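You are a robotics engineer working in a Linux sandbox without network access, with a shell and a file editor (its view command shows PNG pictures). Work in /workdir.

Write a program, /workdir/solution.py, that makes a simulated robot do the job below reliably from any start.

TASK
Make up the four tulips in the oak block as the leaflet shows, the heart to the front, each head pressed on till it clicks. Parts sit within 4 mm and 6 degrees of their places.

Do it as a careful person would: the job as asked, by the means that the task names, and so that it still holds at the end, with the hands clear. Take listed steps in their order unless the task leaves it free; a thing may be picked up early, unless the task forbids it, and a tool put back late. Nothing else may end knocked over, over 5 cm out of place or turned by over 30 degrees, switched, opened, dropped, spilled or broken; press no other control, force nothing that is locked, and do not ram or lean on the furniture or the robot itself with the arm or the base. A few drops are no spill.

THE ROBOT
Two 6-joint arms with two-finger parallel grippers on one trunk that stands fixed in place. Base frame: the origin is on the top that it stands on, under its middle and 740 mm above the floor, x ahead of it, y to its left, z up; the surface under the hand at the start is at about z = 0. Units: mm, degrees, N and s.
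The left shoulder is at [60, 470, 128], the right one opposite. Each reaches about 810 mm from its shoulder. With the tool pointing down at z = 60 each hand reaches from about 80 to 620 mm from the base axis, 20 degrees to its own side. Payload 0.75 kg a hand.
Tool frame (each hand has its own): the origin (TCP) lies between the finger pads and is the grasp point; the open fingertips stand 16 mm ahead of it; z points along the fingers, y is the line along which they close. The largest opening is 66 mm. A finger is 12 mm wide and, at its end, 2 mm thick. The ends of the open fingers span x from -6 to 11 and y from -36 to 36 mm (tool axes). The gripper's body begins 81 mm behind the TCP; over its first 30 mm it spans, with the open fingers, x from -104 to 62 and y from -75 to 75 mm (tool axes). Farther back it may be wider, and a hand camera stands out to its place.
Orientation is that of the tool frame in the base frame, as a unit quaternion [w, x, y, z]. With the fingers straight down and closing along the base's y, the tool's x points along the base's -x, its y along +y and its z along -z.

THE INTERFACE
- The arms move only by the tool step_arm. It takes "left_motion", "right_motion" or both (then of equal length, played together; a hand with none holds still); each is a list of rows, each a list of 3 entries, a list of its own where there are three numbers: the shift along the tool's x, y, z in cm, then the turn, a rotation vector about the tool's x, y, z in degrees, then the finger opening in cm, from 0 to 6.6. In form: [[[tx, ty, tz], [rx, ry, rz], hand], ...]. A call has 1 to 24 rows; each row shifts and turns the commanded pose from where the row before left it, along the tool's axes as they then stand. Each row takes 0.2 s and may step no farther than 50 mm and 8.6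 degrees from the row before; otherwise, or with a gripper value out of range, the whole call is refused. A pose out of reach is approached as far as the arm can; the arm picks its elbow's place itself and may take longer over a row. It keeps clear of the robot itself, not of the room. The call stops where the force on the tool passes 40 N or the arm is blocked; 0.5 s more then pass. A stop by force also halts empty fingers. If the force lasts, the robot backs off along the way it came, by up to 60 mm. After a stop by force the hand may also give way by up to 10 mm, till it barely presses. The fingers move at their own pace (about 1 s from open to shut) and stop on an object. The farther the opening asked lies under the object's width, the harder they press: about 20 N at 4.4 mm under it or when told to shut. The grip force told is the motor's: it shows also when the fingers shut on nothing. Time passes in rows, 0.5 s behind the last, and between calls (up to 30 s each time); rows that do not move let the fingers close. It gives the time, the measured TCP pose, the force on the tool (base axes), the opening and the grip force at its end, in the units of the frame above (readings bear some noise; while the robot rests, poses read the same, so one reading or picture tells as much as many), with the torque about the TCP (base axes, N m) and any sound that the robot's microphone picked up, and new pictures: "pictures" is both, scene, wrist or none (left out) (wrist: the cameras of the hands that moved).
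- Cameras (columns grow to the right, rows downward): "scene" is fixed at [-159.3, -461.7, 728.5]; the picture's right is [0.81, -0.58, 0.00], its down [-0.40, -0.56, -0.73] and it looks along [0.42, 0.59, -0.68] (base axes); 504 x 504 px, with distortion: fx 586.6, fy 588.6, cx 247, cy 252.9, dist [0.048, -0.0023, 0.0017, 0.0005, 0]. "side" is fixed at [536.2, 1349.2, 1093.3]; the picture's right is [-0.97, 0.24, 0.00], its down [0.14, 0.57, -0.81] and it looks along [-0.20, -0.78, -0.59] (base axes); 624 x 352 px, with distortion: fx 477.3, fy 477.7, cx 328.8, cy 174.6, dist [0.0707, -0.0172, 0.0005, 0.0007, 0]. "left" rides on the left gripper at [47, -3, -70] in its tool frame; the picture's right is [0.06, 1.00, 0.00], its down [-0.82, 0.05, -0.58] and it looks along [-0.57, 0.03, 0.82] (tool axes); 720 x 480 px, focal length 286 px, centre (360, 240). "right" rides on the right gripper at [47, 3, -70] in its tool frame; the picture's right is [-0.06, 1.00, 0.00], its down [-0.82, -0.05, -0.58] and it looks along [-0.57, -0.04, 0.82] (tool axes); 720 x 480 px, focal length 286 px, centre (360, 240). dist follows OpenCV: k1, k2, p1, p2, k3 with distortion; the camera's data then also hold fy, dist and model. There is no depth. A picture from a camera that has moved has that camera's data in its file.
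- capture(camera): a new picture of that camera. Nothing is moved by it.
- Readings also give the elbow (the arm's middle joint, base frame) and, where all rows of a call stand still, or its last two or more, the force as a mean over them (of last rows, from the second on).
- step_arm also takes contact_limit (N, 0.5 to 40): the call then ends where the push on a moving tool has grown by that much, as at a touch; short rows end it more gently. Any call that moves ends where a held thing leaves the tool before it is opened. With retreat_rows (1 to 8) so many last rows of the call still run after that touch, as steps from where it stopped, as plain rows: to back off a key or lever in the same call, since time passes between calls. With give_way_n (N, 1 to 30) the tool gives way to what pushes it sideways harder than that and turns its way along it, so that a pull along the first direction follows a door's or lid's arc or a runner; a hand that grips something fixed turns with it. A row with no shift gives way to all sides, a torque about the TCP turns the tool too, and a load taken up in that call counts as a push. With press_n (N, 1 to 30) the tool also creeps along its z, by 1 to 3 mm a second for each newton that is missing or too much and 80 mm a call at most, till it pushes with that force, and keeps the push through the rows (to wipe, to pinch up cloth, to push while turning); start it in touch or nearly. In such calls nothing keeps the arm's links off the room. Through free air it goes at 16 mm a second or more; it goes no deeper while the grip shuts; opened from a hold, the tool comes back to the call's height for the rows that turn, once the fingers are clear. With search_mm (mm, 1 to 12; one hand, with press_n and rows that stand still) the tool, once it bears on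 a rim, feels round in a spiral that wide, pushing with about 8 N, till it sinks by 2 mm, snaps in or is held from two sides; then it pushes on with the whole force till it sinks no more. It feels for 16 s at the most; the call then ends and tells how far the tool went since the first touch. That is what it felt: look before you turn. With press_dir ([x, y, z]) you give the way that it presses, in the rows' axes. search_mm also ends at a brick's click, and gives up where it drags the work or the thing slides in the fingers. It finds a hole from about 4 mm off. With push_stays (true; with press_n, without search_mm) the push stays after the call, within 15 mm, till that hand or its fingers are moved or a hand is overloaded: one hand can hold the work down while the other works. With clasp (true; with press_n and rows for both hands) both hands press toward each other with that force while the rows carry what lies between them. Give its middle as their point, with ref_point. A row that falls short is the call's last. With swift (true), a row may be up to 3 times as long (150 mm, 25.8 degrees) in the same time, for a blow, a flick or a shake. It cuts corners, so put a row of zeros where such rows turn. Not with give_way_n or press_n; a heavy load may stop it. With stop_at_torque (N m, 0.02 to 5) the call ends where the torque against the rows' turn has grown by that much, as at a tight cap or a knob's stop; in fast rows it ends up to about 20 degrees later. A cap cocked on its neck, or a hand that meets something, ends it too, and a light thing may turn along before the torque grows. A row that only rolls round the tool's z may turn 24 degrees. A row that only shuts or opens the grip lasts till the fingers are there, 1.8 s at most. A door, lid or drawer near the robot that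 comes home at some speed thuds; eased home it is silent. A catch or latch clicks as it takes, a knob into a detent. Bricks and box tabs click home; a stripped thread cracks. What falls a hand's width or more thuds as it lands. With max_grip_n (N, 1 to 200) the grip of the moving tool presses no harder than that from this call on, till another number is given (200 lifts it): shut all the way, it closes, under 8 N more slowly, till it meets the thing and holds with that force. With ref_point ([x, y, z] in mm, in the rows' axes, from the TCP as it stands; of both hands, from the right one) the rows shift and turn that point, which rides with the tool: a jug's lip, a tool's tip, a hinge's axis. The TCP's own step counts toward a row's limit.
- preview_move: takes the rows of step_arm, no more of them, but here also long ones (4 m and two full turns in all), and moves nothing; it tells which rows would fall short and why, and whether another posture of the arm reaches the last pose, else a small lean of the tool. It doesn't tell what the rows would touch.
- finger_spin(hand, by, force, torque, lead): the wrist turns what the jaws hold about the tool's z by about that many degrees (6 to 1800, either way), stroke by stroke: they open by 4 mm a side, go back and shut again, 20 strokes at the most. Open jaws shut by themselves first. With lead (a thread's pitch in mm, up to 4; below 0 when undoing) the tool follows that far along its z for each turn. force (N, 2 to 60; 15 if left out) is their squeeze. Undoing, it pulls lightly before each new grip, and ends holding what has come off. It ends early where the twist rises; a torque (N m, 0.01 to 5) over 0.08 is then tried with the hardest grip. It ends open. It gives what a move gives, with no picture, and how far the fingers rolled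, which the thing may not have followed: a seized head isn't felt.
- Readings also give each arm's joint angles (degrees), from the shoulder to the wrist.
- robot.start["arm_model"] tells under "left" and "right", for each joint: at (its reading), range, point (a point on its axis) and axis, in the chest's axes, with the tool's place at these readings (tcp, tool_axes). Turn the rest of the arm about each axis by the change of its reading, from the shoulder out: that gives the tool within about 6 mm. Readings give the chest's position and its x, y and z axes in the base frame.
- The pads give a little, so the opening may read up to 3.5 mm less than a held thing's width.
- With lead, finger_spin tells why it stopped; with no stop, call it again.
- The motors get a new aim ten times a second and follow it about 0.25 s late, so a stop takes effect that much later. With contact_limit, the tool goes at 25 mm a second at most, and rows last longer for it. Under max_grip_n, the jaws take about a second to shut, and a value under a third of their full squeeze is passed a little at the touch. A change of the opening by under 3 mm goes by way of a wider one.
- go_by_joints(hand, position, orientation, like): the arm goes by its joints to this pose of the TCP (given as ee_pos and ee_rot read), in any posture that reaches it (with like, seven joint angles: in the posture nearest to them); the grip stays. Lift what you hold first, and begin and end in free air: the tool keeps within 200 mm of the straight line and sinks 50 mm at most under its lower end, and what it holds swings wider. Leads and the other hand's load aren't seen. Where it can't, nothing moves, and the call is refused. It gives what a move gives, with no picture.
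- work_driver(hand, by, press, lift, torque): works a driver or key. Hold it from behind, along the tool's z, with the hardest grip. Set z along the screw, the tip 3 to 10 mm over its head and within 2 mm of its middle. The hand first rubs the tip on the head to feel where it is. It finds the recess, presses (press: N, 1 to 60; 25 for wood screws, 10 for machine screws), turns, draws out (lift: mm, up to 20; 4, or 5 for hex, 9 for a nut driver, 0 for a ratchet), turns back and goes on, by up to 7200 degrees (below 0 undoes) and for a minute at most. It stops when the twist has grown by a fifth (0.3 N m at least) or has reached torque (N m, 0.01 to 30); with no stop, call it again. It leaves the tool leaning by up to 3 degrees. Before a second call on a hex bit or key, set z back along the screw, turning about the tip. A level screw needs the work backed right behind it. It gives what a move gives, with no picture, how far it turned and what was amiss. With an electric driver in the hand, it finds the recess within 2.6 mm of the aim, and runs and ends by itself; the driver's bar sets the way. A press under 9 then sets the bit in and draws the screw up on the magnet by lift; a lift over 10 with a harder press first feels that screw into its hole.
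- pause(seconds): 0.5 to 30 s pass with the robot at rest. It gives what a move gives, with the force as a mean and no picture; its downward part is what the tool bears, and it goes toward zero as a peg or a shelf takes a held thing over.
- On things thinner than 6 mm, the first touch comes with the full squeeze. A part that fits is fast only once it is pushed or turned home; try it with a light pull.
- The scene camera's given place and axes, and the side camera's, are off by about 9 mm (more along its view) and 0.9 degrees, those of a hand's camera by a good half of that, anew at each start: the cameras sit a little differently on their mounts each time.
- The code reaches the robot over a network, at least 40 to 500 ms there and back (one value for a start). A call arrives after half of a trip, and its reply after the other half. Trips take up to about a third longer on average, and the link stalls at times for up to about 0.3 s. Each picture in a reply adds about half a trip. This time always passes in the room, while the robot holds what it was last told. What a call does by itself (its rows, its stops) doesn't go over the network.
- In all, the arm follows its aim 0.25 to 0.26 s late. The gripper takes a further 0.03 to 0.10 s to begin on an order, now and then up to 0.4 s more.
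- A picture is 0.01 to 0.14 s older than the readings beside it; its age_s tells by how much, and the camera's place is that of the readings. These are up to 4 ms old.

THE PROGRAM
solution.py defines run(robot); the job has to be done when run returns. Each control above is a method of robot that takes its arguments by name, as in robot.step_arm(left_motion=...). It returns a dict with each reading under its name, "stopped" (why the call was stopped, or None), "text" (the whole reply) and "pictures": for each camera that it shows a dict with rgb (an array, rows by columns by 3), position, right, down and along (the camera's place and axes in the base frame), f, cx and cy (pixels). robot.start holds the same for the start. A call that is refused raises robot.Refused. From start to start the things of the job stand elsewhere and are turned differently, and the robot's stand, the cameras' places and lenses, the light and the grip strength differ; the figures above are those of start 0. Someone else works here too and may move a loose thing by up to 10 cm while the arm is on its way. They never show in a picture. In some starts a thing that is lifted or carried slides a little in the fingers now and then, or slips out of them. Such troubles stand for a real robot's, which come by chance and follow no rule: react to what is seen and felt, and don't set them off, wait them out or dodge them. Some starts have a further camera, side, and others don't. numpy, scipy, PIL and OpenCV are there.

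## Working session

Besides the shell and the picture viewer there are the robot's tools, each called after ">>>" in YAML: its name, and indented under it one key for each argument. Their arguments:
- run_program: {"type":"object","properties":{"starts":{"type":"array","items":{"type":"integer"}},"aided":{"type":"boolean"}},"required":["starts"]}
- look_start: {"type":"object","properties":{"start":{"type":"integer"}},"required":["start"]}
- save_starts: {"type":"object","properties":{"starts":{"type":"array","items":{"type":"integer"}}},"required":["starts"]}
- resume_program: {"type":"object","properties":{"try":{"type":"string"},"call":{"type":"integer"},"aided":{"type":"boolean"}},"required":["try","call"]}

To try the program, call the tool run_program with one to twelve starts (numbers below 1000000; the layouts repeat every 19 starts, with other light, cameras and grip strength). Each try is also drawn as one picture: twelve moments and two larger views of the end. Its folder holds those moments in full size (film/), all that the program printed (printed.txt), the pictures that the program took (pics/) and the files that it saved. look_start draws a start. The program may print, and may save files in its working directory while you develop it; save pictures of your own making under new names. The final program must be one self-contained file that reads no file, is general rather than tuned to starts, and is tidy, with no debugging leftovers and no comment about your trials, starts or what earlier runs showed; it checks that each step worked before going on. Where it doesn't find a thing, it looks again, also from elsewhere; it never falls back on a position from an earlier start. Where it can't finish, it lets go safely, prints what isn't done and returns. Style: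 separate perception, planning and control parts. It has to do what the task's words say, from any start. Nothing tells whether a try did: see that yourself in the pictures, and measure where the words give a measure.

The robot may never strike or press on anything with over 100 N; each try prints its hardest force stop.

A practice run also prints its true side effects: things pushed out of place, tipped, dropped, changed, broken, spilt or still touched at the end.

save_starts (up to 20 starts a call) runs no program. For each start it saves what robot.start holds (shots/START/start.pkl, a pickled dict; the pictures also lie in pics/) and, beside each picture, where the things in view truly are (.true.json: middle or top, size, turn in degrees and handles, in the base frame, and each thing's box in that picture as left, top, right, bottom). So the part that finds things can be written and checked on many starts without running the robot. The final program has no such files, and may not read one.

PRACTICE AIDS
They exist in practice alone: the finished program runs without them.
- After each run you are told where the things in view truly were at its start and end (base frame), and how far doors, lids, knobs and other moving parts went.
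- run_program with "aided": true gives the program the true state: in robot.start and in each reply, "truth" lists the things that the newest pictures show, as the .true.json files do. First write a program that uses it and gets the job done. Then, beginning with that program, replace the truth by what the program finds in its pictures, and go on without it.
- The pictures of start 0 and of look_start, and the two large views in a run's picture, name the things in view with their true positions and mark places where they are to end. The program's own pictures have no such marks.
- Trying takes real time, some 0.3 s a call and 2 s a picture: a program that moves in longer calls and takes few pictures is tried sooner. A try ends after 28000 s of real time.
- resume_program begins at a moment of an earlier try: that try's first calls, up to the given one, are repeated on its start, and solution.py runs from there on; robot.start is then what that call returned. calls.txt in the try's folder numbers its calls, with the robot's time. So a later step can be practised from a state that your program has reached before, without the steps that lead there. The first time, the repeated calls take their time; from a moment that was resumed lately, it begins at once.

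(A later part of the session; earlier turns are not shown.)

```bash
cd /workdir && cat w/s4_control.py; cat w/x_go.py
```

```text
# =============================================================================================
# Control: soft, sticky joints under a controller that takes steps of the tool
# =============================================================================================

class Arm:
    """One arm: where it is, what it was last told, and what it carries."""

    # How far the command must lead a joint to move it against friction, and its N m per degree.
    FRICTION = np.array([0.12, 0.85, 0.35, 0.04, 0.1, 0.0])
    STIFFNESS = np.array([2.5, 4.8, 5.3, 1.1, 1.25, 0.5])
    # How far a joint gives way to gravity, in degrees for a N m.
    DROOP = np.array([0.0, -0.28, 0.0, 0.7, 0.4, 0.0])
    # The controller passes over very small steps unless a little roll comes with them.
    WIGGLE = np.array([0.0, 0.0, 0.0, 0.0, 0.0, 0.8])

    def __init__(self, side, start):
        self.side = side
        self.model = ArmModel(side, start)
        self.read = self.model.start_joints
        self.aim = self.read.copy()
        self.opening = self.width = WIDE_OPEN
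        self.squeeze = 200.0
        self.sag, self.trend = np.array([0.0, -1.3, 0.0, 0.0, 0.0, 0.0]), np.zeros(6)
        self.part, self.held, self.source = None, None, None
        self.force = np.zeros(3)

    @property
    def joints(self):
        return self.model.true_joints(self.read)

    @property
    def tool(self):
        return self.model.tool(self.joints)

    @property
    def load(self):
        return NO_BALLS if self.part is None else place_balls(self.held, self.part.bulk)

    @property
    def holds(self):
        """Whether the fingers still span the part that they took."""
        return self.part is not None and self.width > 0.5 * self.part.width

    @property
    def foot(self):
        """The held part's foot in the tool frame."""
        return self.held[:3, 3]

    @property
    def body(self):
        return arm_balls(self.model, self.joints, self.width, self.load)

    def strain(self, joints, force, point=(0.0, 0.0, 0.0)):
        """What to add to the command for the hand to push with this force at a point of the tool."""
        return np.degrees(force @ self.model.rates(joints, point)) / 1000.0 / self.STIFFNESS

    def rest(self, read):
        """The command under which the joints stay at these read angles without strain."""
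        return read - self.sag - self.DROOP * self.model.loads(read)

    def aims_along(self, path):
        """Commands that take the joints along a path of read angles, leading each against its friction."""
        aims = []
        for before, after in zip([self.read] + path, path):
            ways = np.sign(after - before) * (np.abs(after - before) > 0.02)
            self.trend = np.where(ways, ways, self.trend)
            aims.append(self.rest(after) + ways * self.FRICTION)
        return aims

    def step_toward(self, goal, point, weights):
        """The best small step toward these true joint angles, for the place of a point of the tool.

        The big joints move jerkily, so they stay stuck where the wrist can make up for them.
        """
        error = goal - self.joints
        rates = np.vstack([self.model.rates(self.joints, point) * np.array(weights)[:, None],
                           0.3 * self.model.chain(self.joints)[2].T])
        options = []
        for big in itertools.product((False, True), repeat=3):
            free = np.array(big + (True,) * 3)
            step = np.zeros(6)
            step[free] = np.linalg.lstsq(rates[:, free], rates @ error, rcond=None)[0]
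            jerks = free * np.sqrt(self.FRICTION) * np.where(step * self.trend > 0, 0.07, 0.2) * length(rates.T)
            options.append((length(np.r_[rates @ (error - step), jerks]), step))
        return min(options, key=lambda option: option[0])[1]

    def rows_to(self, aim):
        """Rows that take the command to these read angles, none longer than a row may be."""
        before, after = self.model.chain(self.aim)[0], self.model.chain(aim)[0]
        step = inverse(before) @ after
        rotation = turn_vector(step)
        if length(step[:3, 3]) > 48 or length(rotation) > 8.4 or np.abs(aim - self.aim).max() > 16:
            return self.rows_to((self.aim + aim) / 2) + self.rows_to(aim)
        self.aim = aim
        return [[(step[:3, 3] / 10).tolist(), rotation.tolist(), self.opening / 10]]


class Rig:
    """Both arms and their cameras."""

    def __init__(self, robot, scene):
        self.robot, self.scene = robot, scene
        self.left, self.right = Arm("left", robot.start), Arm("right", robot.start)
        self.arms = self.left, self.right
        self.models = self.left.model, self.right.model
        self.snaps = 0

    def other(self, arm):
        return self.right if arm is self.left else self.left

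    def arm_of(self, model):
        return self.left if model is self.left.model else self.right

    def take_in(self, reply):
        for arm in self.arms:
            arm.read = arm.model.joints_in(reply)
            arm.width = reply[arm.side + "_gripper_width"]
            arm.force = np.array(reply[arm.side + "_force"])
        self.snaps += any(line.startswith("heard") and ("snap" in line or "click" in line) for line in reply["text"].splitlines())
        return reply

    def send(self, aims, **options):
        """Plays lists of commands, by arm, together."""
        rows = {arm: [] for arm in aims}
        for k in range(max(map(len, aims.values()))):
            for arm, some in aims.items():
                rows[arm] += arm.rows_to(some[min(k, len(some) - 1)])
            for arm in aims:
                rows[arm] += arm.rows_to(arm.aim) * (max(map(len, rows.values())) - len(rows[arm]))
        for k in range(0, max(map(len, rows.values())), 24):
            motions = {arm.side + "_motion": some[k:k + 24] for arm, some in rows.items()}
            reply = self.take_in(self.robot.step_arm(**motions, **options))
            if reply["stopped"] or "now the measured one" in reply["text"]:
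                for arm in aims:
                    arm.aim = arm.read.copy()
                self.take_in(self.robot.pause(seconds=1.5))
                raise Trouble(reply["stopped"] or "an arm fell short")

    def follow(self, arm, path, learn=0.0):
        """Takes an arm along true joint angles; learn is the share of its miss that is put down to sag."""
        path = [arm.model.read_joints(joints) for joints in path]
        last = path[-1] - ([arm.read] + path)[-2]
        aims, rest = arm.aims_along(path), arm.rest(path[-1])
        self.send({arm: aims + [aim + arm.WIGGLE * way for aim in (aims[-1], rest) for way in (1, -1)] + [rest]})
        NOTES.append((LOG[-1]["n"], "follow", arm.side, path[-1], arm.read, last, arm.sag.copy(), learn, len(path)))
        telling = (np.abs(last) > 0.02) | (np.arange(6) > 2)
        arm.sag += learn * telling * np.clip(arm.read - path[-1], -1.0, 1.0)

    def carry(self, poses, forces):
        """Takes both tools through lists of poses together, each pushing with its list of forces."""
        aims = {}
        for arm in self.arms:
            path = [arm.model.read_joints(self.joints_for(arm, pose)) for pose in poses[arm]]
            some = [aim + arm.strain(joints, force) for aim, joints, force in zip(arm.aims_along(path), path, forces[arm])]
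            aims[arm] = some + [some[-1] + arm.WIGGLE, some[-1]]
        self.send(aims)

    def space(self, arm, opening=None, load=None, ignore=(), other=None):
        """The arm's room. other stands for the other arm's body where that is to be elsewhere."""
        obstacles = self.scene.obstacles(ignore, self.other(arm).body if other is None else other)
        return Space(arm.model, obstacles, arm.width if opening is None else opening,
                     arm.load if load is None else load)

    def joints_for(self, arm, pose):
        joints = arm.model.reach(pose, arm.model.SPARE)
        if joints is None:
            raise Trouble(f"the {arm.side} arm can't reach a pose")
        return joints

    def travel(self, arm, pose):
        """Goes to a pose by any free path."""
        self.follow(arm, self.space(arm).route(arm.joints, self.joints_for(arm, pose)), 0.5)

    def visit(self, arm, poses):
        """Goes to each of these poses to which there is a path, and yields there."""
        for pose in poses:
            try:
                self.travel(arm, pose)
            except NoRoom:
                continue
            yield pose

    def park(self, arm, alone=False):
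        """Takes a hand out of the other's way; the other goes first if it has to."""
        side = 1.0 if arm is self.left else -1.0
        pose = frame(hand_axes(-30 * side, 0), (260.0, 370.0 * side, 270.0))
        try:
            if length(arm.tool[:3, 3] - pose[:3, 3]) > 40:
                self.travel(arm, pose)
        except NoRoom:
            if alone:
                raise
            self.park(self.other(arm), True)
            self.travel(arm, pose)

    def line(self, arm, poses, pace):
        """The joint path that takes the tool through the poses in straight steps of this length."""
        path = []
        for a, b in zip([arm.tool] + list(poses), poses):
            span = max(length(b[:3, 3] - a[:3, 3]), 2.5 * length(turn_vector(inverse(a) @ b)))
            shares = np.linspace(0, 1, int(span / pace) + 2)[1:]
            path += [self.joints_for(arm, between(a, b, share)) for share in shares]
        return path

    def slide(self, arm, *poses, pace=12.0, learn=0.7):
        self.follow(arm, self.line(arm, poses, pace), learn)

    def draw_back(self, arm, ignore):
        """Draws an open hand straight back from a part, as far as there is room."""
        distance = self.space(arm, ignore=[ignore.name]).retreat(arm.tool)
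        self.slide(arm, backed(arm.tool, 12.0), backed(arm.tool, distance), pace=9.0)

    def nudge(self, arm, pose, point, weights=(1.0, 1.0, 0.4), learn=0.5):
        """One small move that brings a point of the tool toward where this pose has it."""
        self.follow(arm, [arm.joints + arm.step_toward(self.joints_for(arm, pose), point, weights)], learn)

    def settle(self, arm, pose, within, point=(0.0, 0.0, 0.0), weights=(1.0, 1.0, 0.4), tries=5):
        """Nudges the joints until a point of the tool is where this pose has it."""
        for _ in range(tries):
            note("settle", place(arm.tool, point) - place(pose, point))
            if length((place(pose, point) - place(arm.tool, point)) * weights) < within:
                return
            self.nudge(arm, pose, point, weights)

    def rub(self, arm, point, radius):
        """Circles a point of the tool by the wrist alone, and keeps up whatever push there is."""
        rates = arm.tool[:3, :3].T @ arm.model.rates(arm.joints, point)[:, 3:5]
        steps = [np.linalg.lstsq(rates, heading(60 * k) * (1.5, 1.0, 0.0) * radius, rcond=None)[0] for k in range(12)]
        self.send({arm: [arm.aim + np.r_[0.0, 0.0, 0.0, step, 0.0] for step in steps] + [arm.aim] * 2})

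    def press(self, arm, most, deepest):
        """Presses the held part straight down, harder and harder, until it snaps or has sunk so far."""
        snaps, rest, start = self.snaps, arm.aim, place(arm.tool, arm.foot)
        for force in np.arange(2.5, most + 0.1, 2.5):
            gone = place(arm.tool, arm.foot) - start
            if self.snaps > snaps or -gone[2] > deepest:
                break
            rest = rest + arm.step_toward(self.joints_for(arm, shifted(arm.tool, gone * (-0.7, -0.7, 0.0))), arm.foot, (1.0, 1.0, 0.7))
            aim = rest + arm.strain(arm.joints, -Z * force, arm.foot)
            self.send({arm: [aim + arm.WIGGLE, aim]})
            note("press", force, place(arm.tool, arm.foot) - start, arm.force, self.snaps - snaps)

    def relax(self, arm):
        self.send({arm: [(arm.aim + arm.rest(arm.read)) / 2] + [arm.rest(arm.read)] * 2})

    def grip(self, arm, opening, force=200.0):
        """Moves the fingers alone and returns the opening that they come to."""
        if (opening, force) != (arm.opening, arm.squeeze):
            arm.opening, arm.squeeze = float(opening), force
            self.send({arm: [arm.aim] * 2}, max_grip_n=force)
        return arm.width

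    def prepare(self, arm, opening=WIDE_OPEN):
        """Gets an empty hand ready for work: the other one out of its way, its fingers set where they have room to move."""
        self.park(self.other(arm))
        spaces = [self.space(arm, width) for width in np.linspace(arm.width, opening, 4)]
        if opening != arm.opening and min(space.clearance(arm.joints) for space in spaces) < 8.0:
            poses = (shifted(backed(arm.tool, back), Z * up) for up in (30, 60, 100, 150) for back in (0, 40))
            if next(self.visit(arm, (pose for pose in poses if min(space.room([pose]) for space in spaces) > 15.0)), None) is None:
                self.park(arm)
        self.grip(arm, opening)

    def look(self, *arms):
        """New pictures from the cameras of these arms, at rest."""
        still = {arm.side + "_motion": arm.rows_to(arm.aim) for arm in arms}
        reply = self.take_in(self.robot.step_arm(pictures="wrist", **still))
        hands = {arm: [place(arm.tool, solid) for solid in hand_solids(arm.width)] for arm in self.arms}
        views = [View(arm.model, reply, hands[self.other(arm)]) for arm in arms]
        return views if len(arms) > 1 else views[0]


def experiment(robot):
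    run_, n = {11: ('022_start11', 1126), 10: ('022_start10', 223)}[start_number()]
    go_on(restore(robot, run_, n))
```

```bash
cd /workdir && sed -n 1,330p w/s3_planning.py
```

```text
# =============================================================================================
# Planning: clearances, postures and paths
# =============================================================================================

class HandShape:
    """The hand at one opening: its solids' face planes, and points all over them."""

    def __init__(self, opening):
        solids = hand_solids(opening)
        # The body keeps a little more distance than the fingers.
        margins = [0.0] * 4 + [4.0] * len(BODY_SOLIDS)
        planes = [np.unique(ConvexHull(solid).equations.round(4), axis=0) - (0, 0, 0, margin)
                  for solid, margin in zip(solids, margins)]
        self.planes = np.vstack(planes)
        self.firsts = np.cumsum([0] + [len(p) for p in planes[:-1]])
        points = np.vstack([along(a, b, 30.0) for solid in solids for a, b in itertools.combinations(solid, 2)])
        inner = points[np.unique(np.round(points / 16), axis=0, return_index=True)[1]]
        tips = [along(solid[a], solid[b], 6.0)[1:5] for solid in solids[:4:2] for a, b in ((0, 2), (1, 3), (0, 4), (1, 5), (2, 6), (3, 7))]
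        points = np.vstack(solids + tips + [inner])
        self.balls = balls(points, np.where(points[:, 2] < -60, 4.0, 0.0))

    def distances(self, points):
        """No more than the distances of points in the tool frame from the hand."""
        return np.maximum.reduceat(points @ self.planes[:, :3].T + self.planes[:, 3], self.firsts, 1).min(1)


@functools.cache
def hand_shape(opening):
    return HandShape(opening)


def link_balls(model, joints):
    _, (shoulder, _, elbow, wrist, _, _), _ = model.chain(joints)
    return np.vstack([balls(np.linspace(shoulder, elbow, 7)[2:], 48.0), balls(np.linspace(elbow, wrist, 9), 40.0)])


def arm_balls(model, joints, opening, load=NO_BALLS):
    """Balls all over an arm, with the margin that the other arm keeps."""
    hand = place_balls(model.tool(joints), np.vstack([hand_shape(round(opening)).balls, load]))
    return np.vstack([link_balls(model, joints), hand]) + (0, 0, 0, 10.0)


class Scene:
    """What the arms must keep clear of: boxes and groups of balls, by name."""

    def __init__(self):
        self.boxes, self.balls = {}, {}
        self.balls["trunk"] = np.vstack([balls(along((0, 0, 20), (0, 0, 70), 25), 68.0),
                                         balls(along((0, 0, 100), (0, 0, 700), 30), 40.0)])
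        self.put_box("table", frame(origin=(300, 0, -50)), (1000, 1000, 50))
        for side in (1, -1):
            self.put_box(f"base {side}", frame(origin=(40, 470 * side, 0)), (105, 100, 70))

    def put_box(self, name, pose, half, rim=False):
        self.boxes[name] = pose, np.array(half, float)
        if rim:
            corners = rectangle(*half)
            self.balls[name] = balls(place(pose, np.vstack([corners, rim_of(corners, 10.0)[0]])), 0.0)

    def put_block(self, pose):
        self.put_box("block", pose, (*BLOCK_HALF, BLOCK_TOP), rim=True)

    def put_part(self, part, pose):
        self.balls[part.name] = place_balls(pose, part.bulk)

    def drop(self, name):
        self.boxes.pop(name, None)
        self.balls.pop(name, None)

    def obstacles(self, ignore=(), extra=NO_BALLS):
        boxes = [box for name, box in self.boxes.items() if name not in ignore]
        groups = [group for name, group in self.balls.items() if name not in ignore]
        return Obstacles(boxes, np.vstack(groups + [extra]))


class Obstacles:
    def __init__(self, boxes, some_balls):
        self.balls = some_balls
        into = np.array([inverse(pose)[:3] for pose, _ in boxes]).reshape(-1, 4)
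        self.axes, self.origins = into[:, :3].T, into[:, 3]
        self.halves = np.array([half for _, half in boxes]).ravel()

    def from_boxes(self, some):
        beyond = (np.abs(some[:, :3] @ self.axes + self.origins) - self.halves).reshape(len(some), -1, 3)
        outside = np.maximum(beyond, 0.0)
        distances = np.sqrt(np.einsum("ijk,ijk->ij", outside, outside)) + np.minimum(beyond.max(-1), 0.0)
        return distances.min(1, initial=1e3) - some[:, 3]

    def from_balls(self, some):
        a, b = some[:, :3], self.balls[:, :3]
        squares = (a * a).sum(1)[:, None] + (b * b).sum(1) - 2 * a @ b.T
        return (np.sqrt(np.maximum(squares, 0.0)) - self.balls[:, 3]).min(1, initial=1e3) - some[:, 3]

    def gaps(self, some):
        """How far each of these balls is from the nearest obstacle."""
        return np.minimum(self.from_boxes(some), self.from_balls(some))


class Space:
    """The room that one arm has, with its hand at one opening and with what it carries."""

    LEVERS = np.radians([650.0, 650.0, 500.0, 230.0, 260.0, 130.0])
    RANDOM = np.random.default_rng(0)

    def __init__(self, model, obstacles, opening, load=NO_BALLS):
        self.model, self.obstacles, self.load = model, obstacles, load
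        self.hand = hand_shape(round(opening))

    def clearance(self, joints):
        tool, obstacles = self.model.tool(joints), self.obstacles
        hand = (self.hand.distances(place(inverse(tool), obstacles.balls[:, :3])) - obstacles.balls[:, 3]).min()
        links, load = link_balls(self.model, joints), place_balls(tool, self.load)
        least = min(hand, obstacles.from_boxes(place_balls(tool, self.hand.balls)).min(),
                    obstacles.gaps(np.vstack([links, load])).min())
        return min(least, Obstacles([], links[:9]).from_balls(load).min(initial=1e3))

    def room(self, poses, needed=-1e3):
        """The least clearance along these tool poses, or the first that is less than needed."""
        path, least = [self.model.reach(pose) for pose in poses], 1e3
        if any(joints is None for joints in path):
            return -1e3
        for joints in path:
            least = min(least, self.clearance(joints))
            if least < needed:
                break
        return least

    def sweep(self, a, b, margin):
        """Steps along the straight joint path, short ones near things; None unless it keeps margin(joints)."""
        span = max(np.abs(b - a) @ self.LEVERS, 1e-6)
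        steps, share, clearance = [], 0.0, self.clearance(a)
        while share < 1.0:
            share = min(1.0, share + np.clip(2.0 * clearance, 10.0, 110.0) / span)
            steps.append(a + (b - a) * share)
            clearance = self.clearance(steps[-1])
            if clearance < margin(steps[-1]):
                return None
        return steps

    def escape(self, joints):
        """A joint path by which the hand gains room, in small steps, until it has enough or can get no more."""
        path, steps = [joints], 7.0 * unit(np.delete(box_corners(*[(-1, 0, 1)] * 3), 13, 0))
        while (room := self.clearance(path[-1])) < 20.0:
            tool = self.model.tool(path[-1])
            near = [self.model.reach(shifted(tool, step), self.model.SPARE) for step in steps]
            best = max((other for other in near if other is not None and np.abs(other - path[-1]).max() < 8),
                       key=self.clearance, default=path[-1])
            if self.clearance(best) < room + 1.5:
                break
            path.append(best)
        return path

    def route(self, start, goal):
        """A free joint path that ends in ever shorter steps."""
        first, last = self.escape(start), self.escape(goal)
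        path = first + self.link(first[-1], last[-1]) + last[-2::-1]
        return path[1:-1] + [goal + (path[-2] - goal) * share for share in (0.4, 0.1, 0.0)]

    def link(self, start, goal):
        """Free steps from one posture to another, straight if they can be, else by way of random postures."""
        ends = [(joints, min(0.8 * room, room - 1.5)) for joints in (start, goal) for room in [self.clearance(joints)]]

        def margin(joints):
            """Near its ends the path may come as close to things as the ends do."""
            return min(8.0 + 120.0 * growth, *(room + growth * (np.abs(joints - end) @ self.LEVERS) for end, room in ends))

        random, growth = self.RANDOM, 0.1
        trees = [[start]], [[goal]]
        way = [start, goal] if self.sweep(start, goal, margin) else None
        for attempt in range(1000):
            if way:
                break
            growth = 0.1 * 0.995 ** attempt
            if attempt > 60 and attempt % 3 and len(trees[0]) < len(trees[1]):
                # Short hops from the newer tips find the way out of a narrow place.
                near = trees[0][int(len(trees[0]) * random.uniform() ** 0.3)][-1]
                shift, spread, spare = random.normal(Z * 12, 16), 2.5, 0.0
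            else:
                near = start + (goal - start) * random.choice([0.0, 0.5, 1.0, random.uniform()])
                shift, spread, spare = random.normal((-15, 0, 50), 25 + attempt / 8), attempt / 40, 5.0
            lifted = self.model.reach(shifted(self.model.tool(near), shift))
            if lifted is None:
                continue
            via = np.clip(lifted + random.normal(0, spread, 6), self.model.LOW, self.model.HIGH)
            if self.clearance(via) < margin(via) + spare:
                continue
            joined = []
            for tree in trees:
                nearest = sorted(tree, key=lambda branch: np.abs(branch[-1] - via) @ self.LEVERS)[:2] + tree[:1]
                branch = next((branch for branch in nearest[::-1] if self.sweep(branch[-1], via, margin)), None)
                if branch:
                    tree.append(branch + [via])
                    joined.append(branch)
            if len(joined) == 2:
                way = joined[0] + [via] + joined[1][::-1]
        if not way:
            raise NoRoom(f"the {self.model.side} arm has no free path")
        return [step for a, b in zip(way, way[1:]) for step in self.sweep(a, b, lambda _: -1e3)]

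    def retreat(self, tool):
        """How far the hand can be drawn straight back."""
        return max(itertools.takewhile(lambda distance: self.room([backed(tool, distance)]) > 1.0, (36.0, 48.0, 60.0)),
                   default=RETREAT)


def aim_camera(model, target, azimuth, pitch, distance, raised=12.0):
    """The tool pose from which the camera sees the target at this distance, raised over the fingers' direction."""
    axes = hand_axes(azimuth, pitch)
    sight = turn(-Y * raised) @ Z
    return frame(axes, target - axes @ (model.mount[:3, 3] + sight * distance))


def most_varied(features, count):
    """The numbers of as many rows as asked for that differ as much as they can."""
    chosen = [int(length(features - features.mean(0)).argmax())] if len(features) else []
    while len(chosen) < min(count, len(features)):
        chosen.append(int(length(features[:, None] - features[chosen]).min(1).argmax()))
    return chosen


def easy_views(space, target, pitches, distances, raised=12.0):
    """Tool poses for pictures of a place that are free and don't twist the wrist far, with their joints."""
    poses = [aim_camera(space.model, target, *way, raised) for way in itertools.product(range(-180, 180, 20), pitches, distances)]
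    reached = [(pose, space.model.reach(pose)) for pose in poses]
    return [(pose, joints) for pose, joints in reached if joints is not None and abs(joints[5]) < 125
            and abs(joints[3]) < 75 and joints[4] > 25 and space.clearance(joints) > 18]


def varied_views(space, target, count):
    """Tool poses for pictures of a place, in postures that differ as much as they can."""
    ways = easy_views(space, target, (-30, -15, 0, 15, 30, 45, 55), (200, 260))
    chosen = most_varied(np.array([joints * (1, 1, 1, 1, 1, 0.4) for _, joints in ways]).reshape(-1, 6), count)
    return [ways[k][0] for k in sorted(chosen, key=lambda k: -ways[k][1][5])]


def overhead_views(space, target, count):
    """Tool poses for wide pictures of a place from as high above it as can be, with the hand turned differently."""
    ways = easy_views(space, target, (-15, 0, 15, 30), (270, 310, 350))
    eyes = np.array([(pose @ space.model.mount)[:3, 3] - target for pose, _ in ways]).reshape(-1, 3)
    sides = np.array([pose[:3, 1] for pose, _ in ways]).reshape(-1, 3)
    return [ways[k][0] for k in spread_out(sides, 0.4 * length(eyes[:, :2]) - eyes[:, 2], 0.6, count, 0.0)]


def survey_views(space, target, distance, count, azimuth=None):
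    """Tool poses for pictures of a place from different sides; with azimuth, the hand heads roughly that way."""
    for farther in (0, 50, 110):
        ways = easy_views(space, target, (-40, -30, -15, 0, 15), [distance + farther], 16.0)
        ways = [way for way in ways if azimuth is None or abs(wrap(bearing(-way[0][:3, 0]) - azimuth)) < 42]
        if len(ways) >= 3 * count:
            break
    chosen = most_varied(np.array([(pose @ space.model.mount)[:3, 3] for pose, _ in ways]).reshape(-1, 3), count)
    return [ways[k][0] for k in sorted(chosen, key=lambda k: ways[k][1][5])]


def close_views(space, target, pitches, seen, row, count):
    """Tool poses for close pictures of a thing on the block, from sides where nothing in seen hides it."""
    ways = []
    for pose, _ in easy_views(space, target, pitches, (150, 185)):
        eye = (pose @ space.model.mount)[:3, 3]
        own_side = backed(pose, ArmModel.HAND)[1, 3] * space.model.mirror < 40
        if own_side and abs(unit((eye - target) * (1, 1, 0)) @ row) < 0.95 and seen.gaps(balls(along(target, eye, 6.0)[3:], 5.0)).min() > 0:
            ways.append((pose, unit(eye - target) * (1.0, 1.0, 0.7)))
    return [ways[k][0] for k in most_varied(np.array([sight for _, sight in ways]).reshape(-1, 3), count)]


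def row_views(space, block, whim):
    """Tool poses, the best first, from which a hand sees the whole row of tulips aslant, from its own side."""
    ways = sorted(itertools.product((37, 43, 49, 55), (30, 36, 42), (260, 285)),
                  key=lambda way: abs(way[0] - 44) / 6 + abs(way[1] - 36) / 6 + way[2] / 50 + whim())
    poses = (aim_camera(space.model, place(block, Z * 150), azimuth * space.model.mirror, pitch, distance, 20.0) for azimuth, pitch, distance in ways)
    return [pose for pose in poses if space.room([pose]) > 18]


def sight_is_free(eye, point, obstacles, hand, tool):
    """Whether nothing but the last few millimetres round a point lies between it and a camera."""
    sight = along(point + unit(eye - point) * 9.0, eye, 4.0)
    return min(obstacles.gaps(balls(sight, 0.0)).min() - 2.0, hand.distances(place(inverse(tool), sight)).min() - 3.0) > 0


def hidden_share(eye, points, obstacles):
    """The share of these points that balls hide from a camera."""
    sights = np.linspace(points + unit(eye - points) * 10.0, eye, 20)
    return (obstacles.from_balls(balls(sights.reshape(-1, 3), 0.0)).reshape(len(sights), -1).min(0) < 4.0).mean()


def watching_poses(space, seat, holder, tool, opening, seen, row):
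    """Yields the poses, the best first, from which one hand's camera can watch the other work at a seat.

    The view should cross that of the holder's own camera, whose hand is at this tool pose. No things
    in seen may hide the seat, and the view must not run along the row of stems.
    """
    point = seat.pose[:3, 3]
    own = bearing(point - (tool @ holder.mount)[:3, 3])
    options = []
    for azimuth, steeper, distance, raised in itertools.product(range(-180, 180, 8), (-8, 0, 10, 20), (150, 180, 215, 255), (12, 28)):
        crossing = abs(wrap(azimuth - own))
        if 35 < crossing < 145 and abs(heading(azimuth) @ row) < 0.955:
            pose = aim_camera(space.model, point, azimuth, 90 - seat.elevation - steeper - raised, distance, raised)
            joints = space.model.reach(pose)
            if joints is not None:
                cost = abs(crossing - 98) / 25 + abs(steeper - 2) / 10 + distance / 40 + max(0.0, abs(joints[3]) - 90) / 30
                options.append((cost, pose, joints))
    hand, eyes = hand_shape(round(opening)), []
    for _, pose, joints in sorted(options, key=lambda option: option[0]):
        eye = (pose @ space.model.mount)[:3, 3]
        if (all(angle_between(eye - point, other - point) > 12 for other in eyes)
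                and sight_is_free(eye, point, seen, hand, tool) and space.clearance(joints) > 12):
            eyes.append(eye)
            yield pose


# A way to hold a part: the pads meet its axis at a height, so deep in the hand's z. The fingers are
# pitched from its axis and head along spin; cost tells how little it suits the job. A hand that comes
# so far aside wedges one finger in beside the part, and draws it to the middle as the fingers close.
Grasp = namedtuple("Grasp", "height pitch spin depth cost aside", defaults=[0.0])


def hand_on(grasp):
    """The tool's pose in the part's frame."""
    return frame(hand_axes(grasp.spin, grasp.pitch), Z * grasp.height) @ frame(origin=(-PAD_MIDDLE, grasp.aside, -grasp.depth))


def off_flats(angle):
    """How far a hand that heads at this angle from a leaf is from closing on two flats of its collar."""
    return abs(angle % COLLAR_FLATS - COLLAR_FLATS / 2)


def grasps_for(part, spin_wanted=0.0):
```

```bash
cd /workdir && sed -n 330,660p w/s3_planning.py; sed -n 283,322p w/s6_job.py
```

```text
def grasps_for(part, spin_wanted=0.0):
    """Grasps with which a part may be put on its seat."""
    spins = np.arange(-180.0, 180.0, 7.5)
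    if isinstance(part, Stem):
        ways = list(itertools.product((52, 56, 61), (8, 11, 13))) + list(itertools.product((56, 61, 66), [FINGER_TIPS]))
        return [Grasp(h, p, s, d, abs(h - 34) / 12 + abs(p - 56) / 6 + abs(d - 8) / 5 + 6.0 * (d == FINGER_TIPS))
                for h, (p, d), s in itertools.product(range(20, 39, 2), ways, spins)]
    if isinstance(part, Head):
        return [Grasp(h, p, s, d, abs(h - 29) / 5 + abs(p - 42) / 12 + abs(d - 2) / 5)
                for h, p, s, d in itertools.product((26, 29, 32), (15, 25, 35, 42, 50, 60, 70, 80), spins, (2, 6, 10))]
    return [Grasp(h, p, s, d, abs(h - 9) / 4 + abs(p - 58) / 14 + abs(d - 9) / 4 + abs(wrap(s - spin_wanted)) / 120 + off_flats(s) / 25)
            for h, p, s, d in itertools.product((7, 9, 11), (20, 30, 38, 45, 51, 58, 66, 73, 80), spins, (9, 12))]


def loose_grasps_for(part):
    """Grasps of any kind, with which a part can at least be taken out of a tight place."""
    if isinstance(part, Stem):
        heights, depths = np.arange(15.0, part.shoulder - 10.0, 15.0), (11, FINGER_TIPS)
    else:
        heights, depths = ((23, 29, 35), (4, 9, 13)) if isinstance(part, Head) else ((3, 6, 9, 12), (10, 13))
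    middle, wedging = np.mean(heights), 7.0 + 0.15 * part.width
    return [Grasp(h, p, s, d, abs(h / middle - 1.0) * 2 + d / 5 + abs(a) / 3, a)
            for h, p, s, d, a in itertools.product(heights, range(0, 181, 15), np.arange(-180.0, 180.0, 11.25), depths,
                                                   (0.0, 5.0, -5.0, wedging, -wedging))]


def backed(tool, distance):
    return tool @ frame(origin=-Z * distance)


def best_grasp(space, part, grasps, to_beat, later_cost):
    """The score and the grasp with the most room and the least cost, now and later; None unless it beats a score."""
    options = []
    for grasp in grasps:
        tool = part.pose @ hand_on(grasp)
        joints = space.model.reach(tool) if tool[2, 2] < -0.45 and abs(tool[2, 1]) < 0.5 else None
        if joints is not None:
            options.append((grasp.cost + 3 * abs(tool[2, 1]) + max(0.0, abs(joints[3]) - 70) / 40 + max(0.0, 52 - joints[2]) / 7, grasp, tool))
    best = None
    for cost, grasp, tool in sorted(options, key=lambda option: option[0]):
        needed = max(-1.0, to_beat + cost)
        if needed >= 4.0:
            break
        poses = [backed(tool, distance) for distance in (0, 8, 16, 26, 38, APPROACH)] + [shifted(tool, Z * z) for z in (22, 45)]
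        room = min(4.0, space.room(poses, needed))
        if room > needed:
            score = room - 2.0 * max(0.0, 1.0 - room) - cost - later_cost(grasp)
            if score > to_beat:
                to_beat, best = score, (score, grasp)
    return best


# A place for a part: the frame of the hole's mouth or the pin's tip, how far below it the part's foot must
# get and should get, the heading that the part should have (or None), and from how high up to watch it.
Seat = namedtuple("Seat", "pose least most heading elevation")
# A way onto a seat: the tool's pose with the part's foot at the seat, and how much deeper it has room to go.
Way = namedtuple("Way", "cost tool depth")
APPROACH, HOVER, RETREAT = 50.0, 14.0, 24.0


def seat_for(part, block, number):
    """The seat of a stem, a leaf or a head at one hole of the block."""
    hole, rise = frame(origin=place(block, HOLES[number])), STEM_LENGTHS[number] - HOLE_DEPTH
    if isinstance(part, Stem):
        return Seat(hole, 11.0, HOLE_DEPTH - 4.0, None, 38.0)
    if isinstance(part, Leaf):
        return Seat(shifted(hole, Z * rise), 18.0, rise - 2.0, bearing(block[:3, 0]) + LEAF_DIRECTIONS[number], 8.0)
    return Seat(shifted(hole, Z * rise), SOCKET_HEIGHT + 2.0, SOCKET_HEIGHT + 2.0, None, 5.0)


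def final_pose(part, seat):
    depth = HOLE_DEPTH if isinstance(part, Stem) else PIN_LENGTH if isinstance(part, Head) else seat.pose[2, 3] - BLOCK_TOP
    return seat.pose @ flat_frame(0.0, 0.0, seat.heading or 0.0, -depth)


def ways_onto(space, seat, held, spacing=6):
    """Yields the ways in which the hand can put what it holds on a seat, let go and draw back."""

    def room(tool, depth, distances=(0.0, RETREAT)):
        return space.room([backed(shifted(tool, -Z * depth), distance) for distance in distances], 1.0)

    for spin in range(-180, 180, spacing):
        tool = flat_frame(*seat.pose[:2, 3], spin, seat.pose[2, 3]) @ inverse(held)
        above = space.room([shifted(tool, Z * gap) for gap in (0.0, HOVER, 2 * HOVER)], 1.0)
        if above > 1.0 and room(tool, seat.least) > 1.0:
            depths = np.linspace(seat.least, seat.most, int((seat.most - seat.least) / (1.5 * spacing)) + 2)[1:]
            depth = max(itertools.takewhile(lambda depth: room(tool, depth) > 1.5, depths), default=seat.least)
            joints = space.model.reach(tool)
            cost = (min((seat.most - depth) / 8, 6.0) + 6.0 - min(above, room(tool, (seat.least + depth) / 2), 6.0)
                    + (room(tool, depth, (40.0, 60.0)) < 1.0) * 2.0
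                    + max(0.0, abs(joints[3]) - 80) / 30 + max(0.0, 60 - joints[2]) / 4 + max(0.0, 32 - joints[4]) / 8)
            yield Way(cost + (0.0 if seat.heading is None else abs(wrap(spin - seat.heading)) / 50), tool, depth)


def collar_hand(foot, azimuth, pitch):
    """The tool pose that holds the collar of a leaf on its stem."""
    return shifted(hand_on(Grasp(9.5, pitch, azimuth, 12.0, 0.0)), foot)


def strokes_within(low, high, direction, angle):
    """The hand's first and last azimuth in each of the strokes that turn a leaf from a direction by an angle.

    Fingers that close on the collar's flats bring the leaf into line with them, so strokes begin there if they can.
    """
    strokes, (start, end) = [], (low, high) if angle > 0 else (high, low)
    while not strokes or abs(angle) > 0.1:
        flats = [azimuth for azimuth in direction + COLLAR_FLATS * np.arange(-15.5, 16.0) if low <= azimuth <= high]
        first = max(flats, key=lambda flat: min(abs(end - flat), abs(angle)) - 0.01 * abs(flat - (low + high) / 2), default=start)
        if abs(end - first) < min(abs(angle) - 0.1, (high - low) / 4):
            first = start
        step = math.copysign(min(abs(angle), abs(end - first)), angle)
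        strokes.append((first, first + step))
        direction, angle = direction + step, angle - step
    return strokes


def best_swing(space, foot, direction, angle):
    """The cost, the pitch and the strokes of the best way to turn a leaf from a direction by an angle."""
    options, azimuths = [], np.arange(-88.0, 272.0, 4.0)
    for pitch in (48.0, 54.0, 60.0, 65.0):
        free = [space.room([backed(collar_hand(foot, azimuth, pitch), distance) for distance in (0.0, RETREAT)], 2.0) > 2.0
                for azimuth in azimuths]
        for is_free, run in itertools.groupby(zip(free, azimuths), key=lambda pair: pair[0]):
            run = [azimuth for _, azimuth in run]
            if is_free and len(run) > 2:
                strokes = strokes_within(run[0], run[-1], direction, angle)
                unsure = off_flats(strokes[-1][1] - direction - angle) > 1.0
                straight = max(0.0, 50.0 - min(space.model.reach(collar_hand(foot, azimuth, pitch))[2] for azimuth in (run[0], run[-1])))
                options.append((len(strokes) / 2 + 3.0 * unsure + 20.0 / (run[-1] - run[0]) + straight / 20, pitch, strokes))
    return min(options, default=None)


class Planner:
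    """Plans how parts get to their seats, with the other arm out of the way. whim() is added to the costs."""

    def __init__(self, models, scene, block, whim=lambda: 0.0):
        self.models, self.scene, self.block, self.whim = models, scene, block, whim

    def space(self, model, opening, ignore=(), extra=NO_BALLS):
        return Space(model, self.scene.obstacles(ignore, extra), opening)

    def pick(self, parts, seat=None, grasps=None):
        """The best arm, part and grasp, of those with which a part can be put on the seat."""
        options, grasps = [], grasps or grasps_for(parts[0], -(seat and seat.heading or 0.0))
        give = 0.2 * any(grasp.aside for grasp in grasps)
        for model, part in itertools.product(self.models, parts):
            at_seat = self.space(model, part.width + 10.0, [part.name])
            others = Obstacles([], self.scene.obstacles([part.name, "block", "board", "pegs"]).balls)

            @functools.cache
            def seat_cost(height, pitch, depth):
                held = inverse(hand_on(Grasp(height, pitch, 0.0, depth, 0.0)))
                return min((way.cost / 3 for way in ways_onto(at_seat, seat._replace(heading=None), held, 12)), default=1e4)

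            def later_cost(grasp):
                eye = (backed(part.pose @ hand_on(grasp), APPROACH) @ model.mount)[:3, 3]
                hidden = hidden_share(eye, place(part.pose, part.probes[:, :3]), others)
                return 5.0 * hidden + (seat_cost(grasp.height, grasp.pitch, grasp.depth) if seat else 0.0)

            far = length(model.shoulder - part.last_seen) / 150
            itself = place_balls(part.pose, part.bulk) - (0.0, 0.0, 0.0, give * part.width)
            best = best_grasp(self.space(model, part.width + 14.0, [part.name], itself), part,
                              [grasp._replace(cost=grasp.cost + self.whim()) for grasp in grasps],
                              max((option[0] + far for option in options), default=-1e3), later_cost)
            if best:
                options.append((best[0] - far, model, part, best[1]))
        if not options:
            raise NoRoom(f"there is no room to grasp the {parts[0].name}")
        note("grasp", [(option[0], option[1].side, option[2].name, list(option[3])) for option in options[-1:]])
        return options[-1][1:]

    def laying(self, model, part, held):
        """The tool pose that has a held part low over a clear place on the table, crosswise to the robot if it can be."""
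        space, things = self.space(model, part.width + 10.0), self.scene.obstacles(["table"])
        spots = box_corners(range(170, 431, 20), range(-200, 201, 20), [15.0])
        costs = length(spots - (260.0, -60.0 * model.mirror, 15.0)) / 6 - np.minimum(things.gaps(balls(spots, 0.0)), 90.0)
        options = []
        for k, azimuth, pitch in itertools.product(spread_out(spots, costs, 40.0, 10, 1e3), range(-180, 180, 20), range(-45, 61, 15)):
            tool = frame(hand_axes(azimuth, pitch))
            bulk, hand = place_balls(tool @ held, part.bulk), place_balls(tool, space.hand.balls)
            lift = max((bulk[:, 3] - bulk[:, 2]).max(), (hand[:, 3] - hand[:, 2]).max() + 2.5)
            shift = np.r_[spots[k, :2] - bulk[:, :2].mean(0), lift]
            gap = things.gaps(bulk + np.r_[shift, 0.0]).min()
            if gap > 8.0:
                cost = bulk[:, 2].mean() + lift + (costs[k] - min(gap, 50.0)) / 4 + abs(pitch) / 15 + 25.0 * abs((tool @ held)[0, 2])
                options.append((cost + self.whim(), shifted(tool, shift)))
        for _, tool in sorted(options, key=lambda option: option[0]):
            if space.room([tool, backed(tool, RETREAT), shifted(tool, Z * 45)], 1.0) > 1.0:
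                return tool
        raise NoRoom(f"there is no room to put the {part.name} down")

    def fitting(self, model, part, held, seat):
        """The best way onto a seat that the other hand can watch, and some poses to watch it from."""
        watcher, seen = next(other for other in self.models if other is not model), self.scene.obstacles(["block"])
        for way in sorted(ways_onto(self.space(model, part.width + 10.0), seat, held), key=lambda way: way.cost + self.whim())[:12]:
            high, low = shifted(way.tool, Z * 2 * HOVER), shifted(way.tool, -Z * way.depth)
            swept = [arm_balls(model, model.reach(pose, model.SPARE), part.width + 10.0, place_balls(held, part.bulk))
                     for pose in (high, way.tool, between(way.tool, low, 0.5), low)]
            watches = watching_poses(self.space(watcher, WIDE_OPEN, extra=np.vstack(swept)), seat, model,
                                     shifted(way.tool, Z * HOVER / 2), part.width, seen, self.block[:3, 0])
            watches = list(itertools.islice(watches, 3))
            if watches:
                return way, watches
        raise NoRoom(f"there is no room to fit the {part.name}")

    def swings(self, leaf, foot, direction, angle):
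        """For each arm that can turn a threaded leaf: the cost, the arm, the pitch and the strokes."""
        options = [(best_swing(self.space(model, leaf.width + 11.0, [leaf.name]), foot, direction, angle), model) for model in self.models]
        if not any(best for best, _ in options):
            raise NoRoom(f"there is no room to turn the {leaf.name}")
        return [(best[0] + self.whim(), model, *best[1:]) for best, model in options if best]


def rehearse(models, scene, block, stems, leaves, heads):
    """How much would be amiss with the block at this pose: 1 for each part that has to be shifted first, 3 if it has no plan."""
    planner, done, amiss = Planner(models, copy.deepcopy(scene), block), [], 0
    planner.scene.put_block(block)
    for number, parts in [(k, [stems[k]]) for k in STEM_ORDER] + [(k, leaves) for k in LEAF_ORDER] + [(k, [heads[k]]) for k in HEAD_ORDER]:
        parts = [part for part in parts if part.pose is not None and part not in done]
        if not parts:
            continue
        part, seat = parts[0], seat_for(parts[0], block, number)
        try:
            try:
                model, part, grasp = planner.pick(parts, seat)
                planner.scene.drop(part.name)
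                planner.fitting(model, part, inverse(hand_on(grasp)), seat)
            except NoRoom as trouble:
                note("rehearsal", block[:2, 3], len(done), str(trouble))
                amiss += 1
                part = planner.pick(parts, grasps=loose_grasps_for(part))[1]
            if isinstance(part, Leaf):
                planner.swings(part, final_pose(part, seat)[:3, 3], seat.heading, 0.0)
        except NoRoom as trouble:
            note("rehearsal", block[:2, 3], len(done), str(trouble))
            amiss += 2
        planner.scene.put_part(part, final_pose(part, seat))
        done.append(part)
    return amiss


# The block is turned between the shut fingers of both hands. A hold tells at which end (+1 or -1 along
# the block) the left hand is, and which hand, if any, is rolled by half a turn.
Hold = namedtuple("Hold", "left_end rolled")
BLOCK_PLACE = np.array([352.0, 5.0])


def end_hand(block, hold, side, pitch, gap=0.0):
    """The tool pose at which the back of a finger bears on the top edge of one end of the block."""
    end = hold.left_end if side == "left" else -hold.left_end
    axes = hand_axes(bearing(block[:3, 0] * hold.left_end) - 90.0, pitch, 180.0 if hold.rolled == side else 0.0)
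    return frame(axes, place(block, (end * (BLOCK_HALF[0] + 9.0 + gap), 0.0, BLOCK_TOP))) @ frame(origin=(-PAD_MIDDLE, 0.0, 2.0))


class BlockPlanner:
    """Searches a grid of the block's poses for a way to bring it, heart to the front, where both arms can work."""

    STEPS = np.array([12.0, 12.0, 7.5])
    HOLDS = [Hold(end, rolled) for end in (1, -1) for rolled in (None, "left", "right")]

    def __init__(self, spaces, obstacles, block):
        self.spaces, self.obstacles, self.block = spaces, obstacles, block
        # Places at which not all parts could be fitted.
        self.shunned = []
        rim = np.vstack([rectangle(*BLOCK_HALF), rim_of(rectangle(*BLOCK_HALF), 10.0)[0]])
        self.rim = balls(np.vstack([rim + Z * 5, rim + Z * 30]), 0.0)
        self.first = 0, 0, round(wrap(bearing(block[:3, 0]) - HEART_TO_FRONT) / self.STEPS[2]) % 48
        self.gap, self.pitches = functools.cache(self.gap), functools.cache(self.pitches)
        self.least = min(6.0, self.gap(self.first) - 1.0)

    def pose(self, cell):
        return flat_frame(*(np.r_[self.block[:2, 3], HEART_TO_FRONT] + cell * self.STEPS))

    def gap(self, cell):
        return self.obstacles.gaps(place_balls(self.pose(cell), self.rim)).min()

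    def pitches(self, cell, hold):
        """The least pitches at which the hands have room at the ends of the block, or None."""
        block, found = self.pose(cell), []
        if block[1, 0] * hold.left_end < -0.3:
            return None
        for space in self.spaces:
            tools = ((pitch, *(end_hand(block, hold, space.model.side, pitch, gap) for gap in (0.0, 8.0)))
                     for pitch in (0, 10, 20, 30, -12, -24, 40))
            found.append(next((pitch for pitch, on, off in tools if space.room([backed(off, 32), off, on], 2.0) > 2.0), None))
            if found[-1] is None:
                return None
        return found

    def unfitness(self, cell):
        """How ill a cell suits the rest of the job."""
        spot = self.pose(cell)[:2, 3]
        shunned = sum(max(0.0, 1.0 - length(spot - other) / 28.0) * 140.0 for other in self.shunned)
        return length((spot - BLOCK_PLACE) * (0.7, 1.0)) + 2.0 * max(0.0, 16.0 - self.gap(cell)) + shunned

    def search(self):
        """The cells and holds from the block's pose to the best place that it can be brought to."""
        x, y = np.rint((BLOCK_PLACE - self.block[:2, 3]) / self.STEPS[:2]).astype(int)
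        places = sorted(((x + i, y + j, 0) for i in range(-12, 10) for j in range(-6, 14)), key=self.unfitness)
        goal = next((cell for cell in places if self.gap(cell) > self.least and any(self.pitches(cell, hold) for hold in self.HOLDS)), places[0])

        def still_to_go(cell):
            return 1.6 * (12.0 * (abs(cell[0] - goal[0]) + abs(cell[1] - goal[1])) + 15.0 * min(cell[2], 48 - cell[2]))

        queue, done = [(0.0, 0.0, k, ((self.first, hold),)) for k, hold in enumerate(self.HOLDS)], {}
        numbers = itertools.count(len(queue))
        while queue and len(done) < 4000:
            _, cost, _, way = heapq.heappop(queue)
            cell, hold = way[-1]
            if way[-1] in done or self.gap(cell) < self.least or not self.pitches(cell, hold):
                continue
            done[way[-1]] = way
            if cell == goal:
                break
            cost += max(0.0, 20.0 - self.gap(cell)) + max(map(abs, self.pitches(cell, hold))) / 5
            moves = [((cell[0] + i, cell[1] + j, (cell[2] + k) % 48), hold, length(np.multiply((i, j, k), (12, 12, 15))))
                     for i, j, k in itertools.product((-1, 0, 1), repeat=3)]
            for next_cell, next_hold, price in moves + [(cell, other, 120.0) for other in self.HOLDS]:
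                if (next_cell, next_hold) not in done:
                    heapq.heappush(queue, (cost + price + still_to_go(next_cell), cost + price, next(numbers), way + ((next_cell, next_hold),)))
        ways = [way for (cell, _), way in done.items() if cell[2] == 0]
        if not ways:
            raise NoRoom("there is no room to turn the block")
        return min(ways, key=lambda way: self.unfitness(way[-1][0]) + len(way) / 100)

    def first_stroke(self, way):
        """The first hold of a way, and the block's poses and the hands' pitches while it lasts."""
        hold = way[0][1]
        cells = [cell for cell, _ in itertools.takewhile(lambda step: step[1] == hold, way)]
        return hold, [(self.pose(cell), self.pitches(cell, hold)) for cell in cells]
                    rig.slide(arm, *arc(at, first), learn=0.3)
                rig.settle(arm, collar_hand(foot, first, pitch), 1.0, weights=(1.0, 1.0, 1.0))
                width = rig.grip(arm, 0.0, 10.0)
                note("collar", width)
                rig.slide(arm, *arc(first, last), learn=0.0)
                note("swung", arm.tool[:3, 3] - collar_hand(foot, last, pitch)[:3, 3], bearing(arm.tool[:3, 2]) - last, arm.width, arm.force)
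                rig.grip(arm, leaf.width + 11.0)
                at = last
        finally:
            rig.grip(arm, leaf.width + 11.0)
            rig.draw_back(arm, leaf)
        self.table.put(leaf, flat_frame(*foot[:2], direction + angle, BLOCK_TOP))
        return width > 0.6 * leaf.width and off_flats(at - direction - angle) < 1.0

    def move_block(self, hold, steps):
        """Squeezes the block between both hands and takes it through these poses, with these pitches of the hands."""
        rig, block = self.rig, self.table.block
        steps = [(block, steps[0][1])] + (steps[1:] or steps)

        def carry(steps, force, gap=0.0):
            rig.carry({arm: [end_hand(pose, hold, arm.side, pitches[k], gap) for pose, pitches in steps] for k, arm in enumerate(rig.arms)},
                      {arm: [pose[:3, 0] * hold.left_end * force * (2 * k - 1) for pose, _ in steps] for k, arm in enumerate(rig.arms)})

        def span():
            left, right = (place(arm.tool, (PAD_MIDDLE, 0.0, -2.0)) for arm in rig.arms)
            return flat_frame(*(left + right)[:2] / 2, bearing(left - right))

        rig.park(rig.right)
        besides = {arm: end_hand(block, hold, arm.side, pitch, 7.0) for arm, pitch in zip(rig.arms, steps[0][1])}
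        for arm, beside in besides.items():
            rig.grip(arm, 0.0, 10.0)
            rig.travel(arm, backed(beside, 32))
        if not holes_agree(rig.look(*rig.arms), place(block, HOLES)):
            raise Trouble("the block has been moved")
        for arm, beside in besides.items():
            rig.slide(arm, beside, pace=8.0)
            rig.settle(arm, beside, 1.5, weights=(1.0, 1.0, 1.0), tries=2)
        try:
            squeeze = max(10.0 - self.setbacks, 7.0)
            for force in (0.0, squeeze / 2, squeeze):
```

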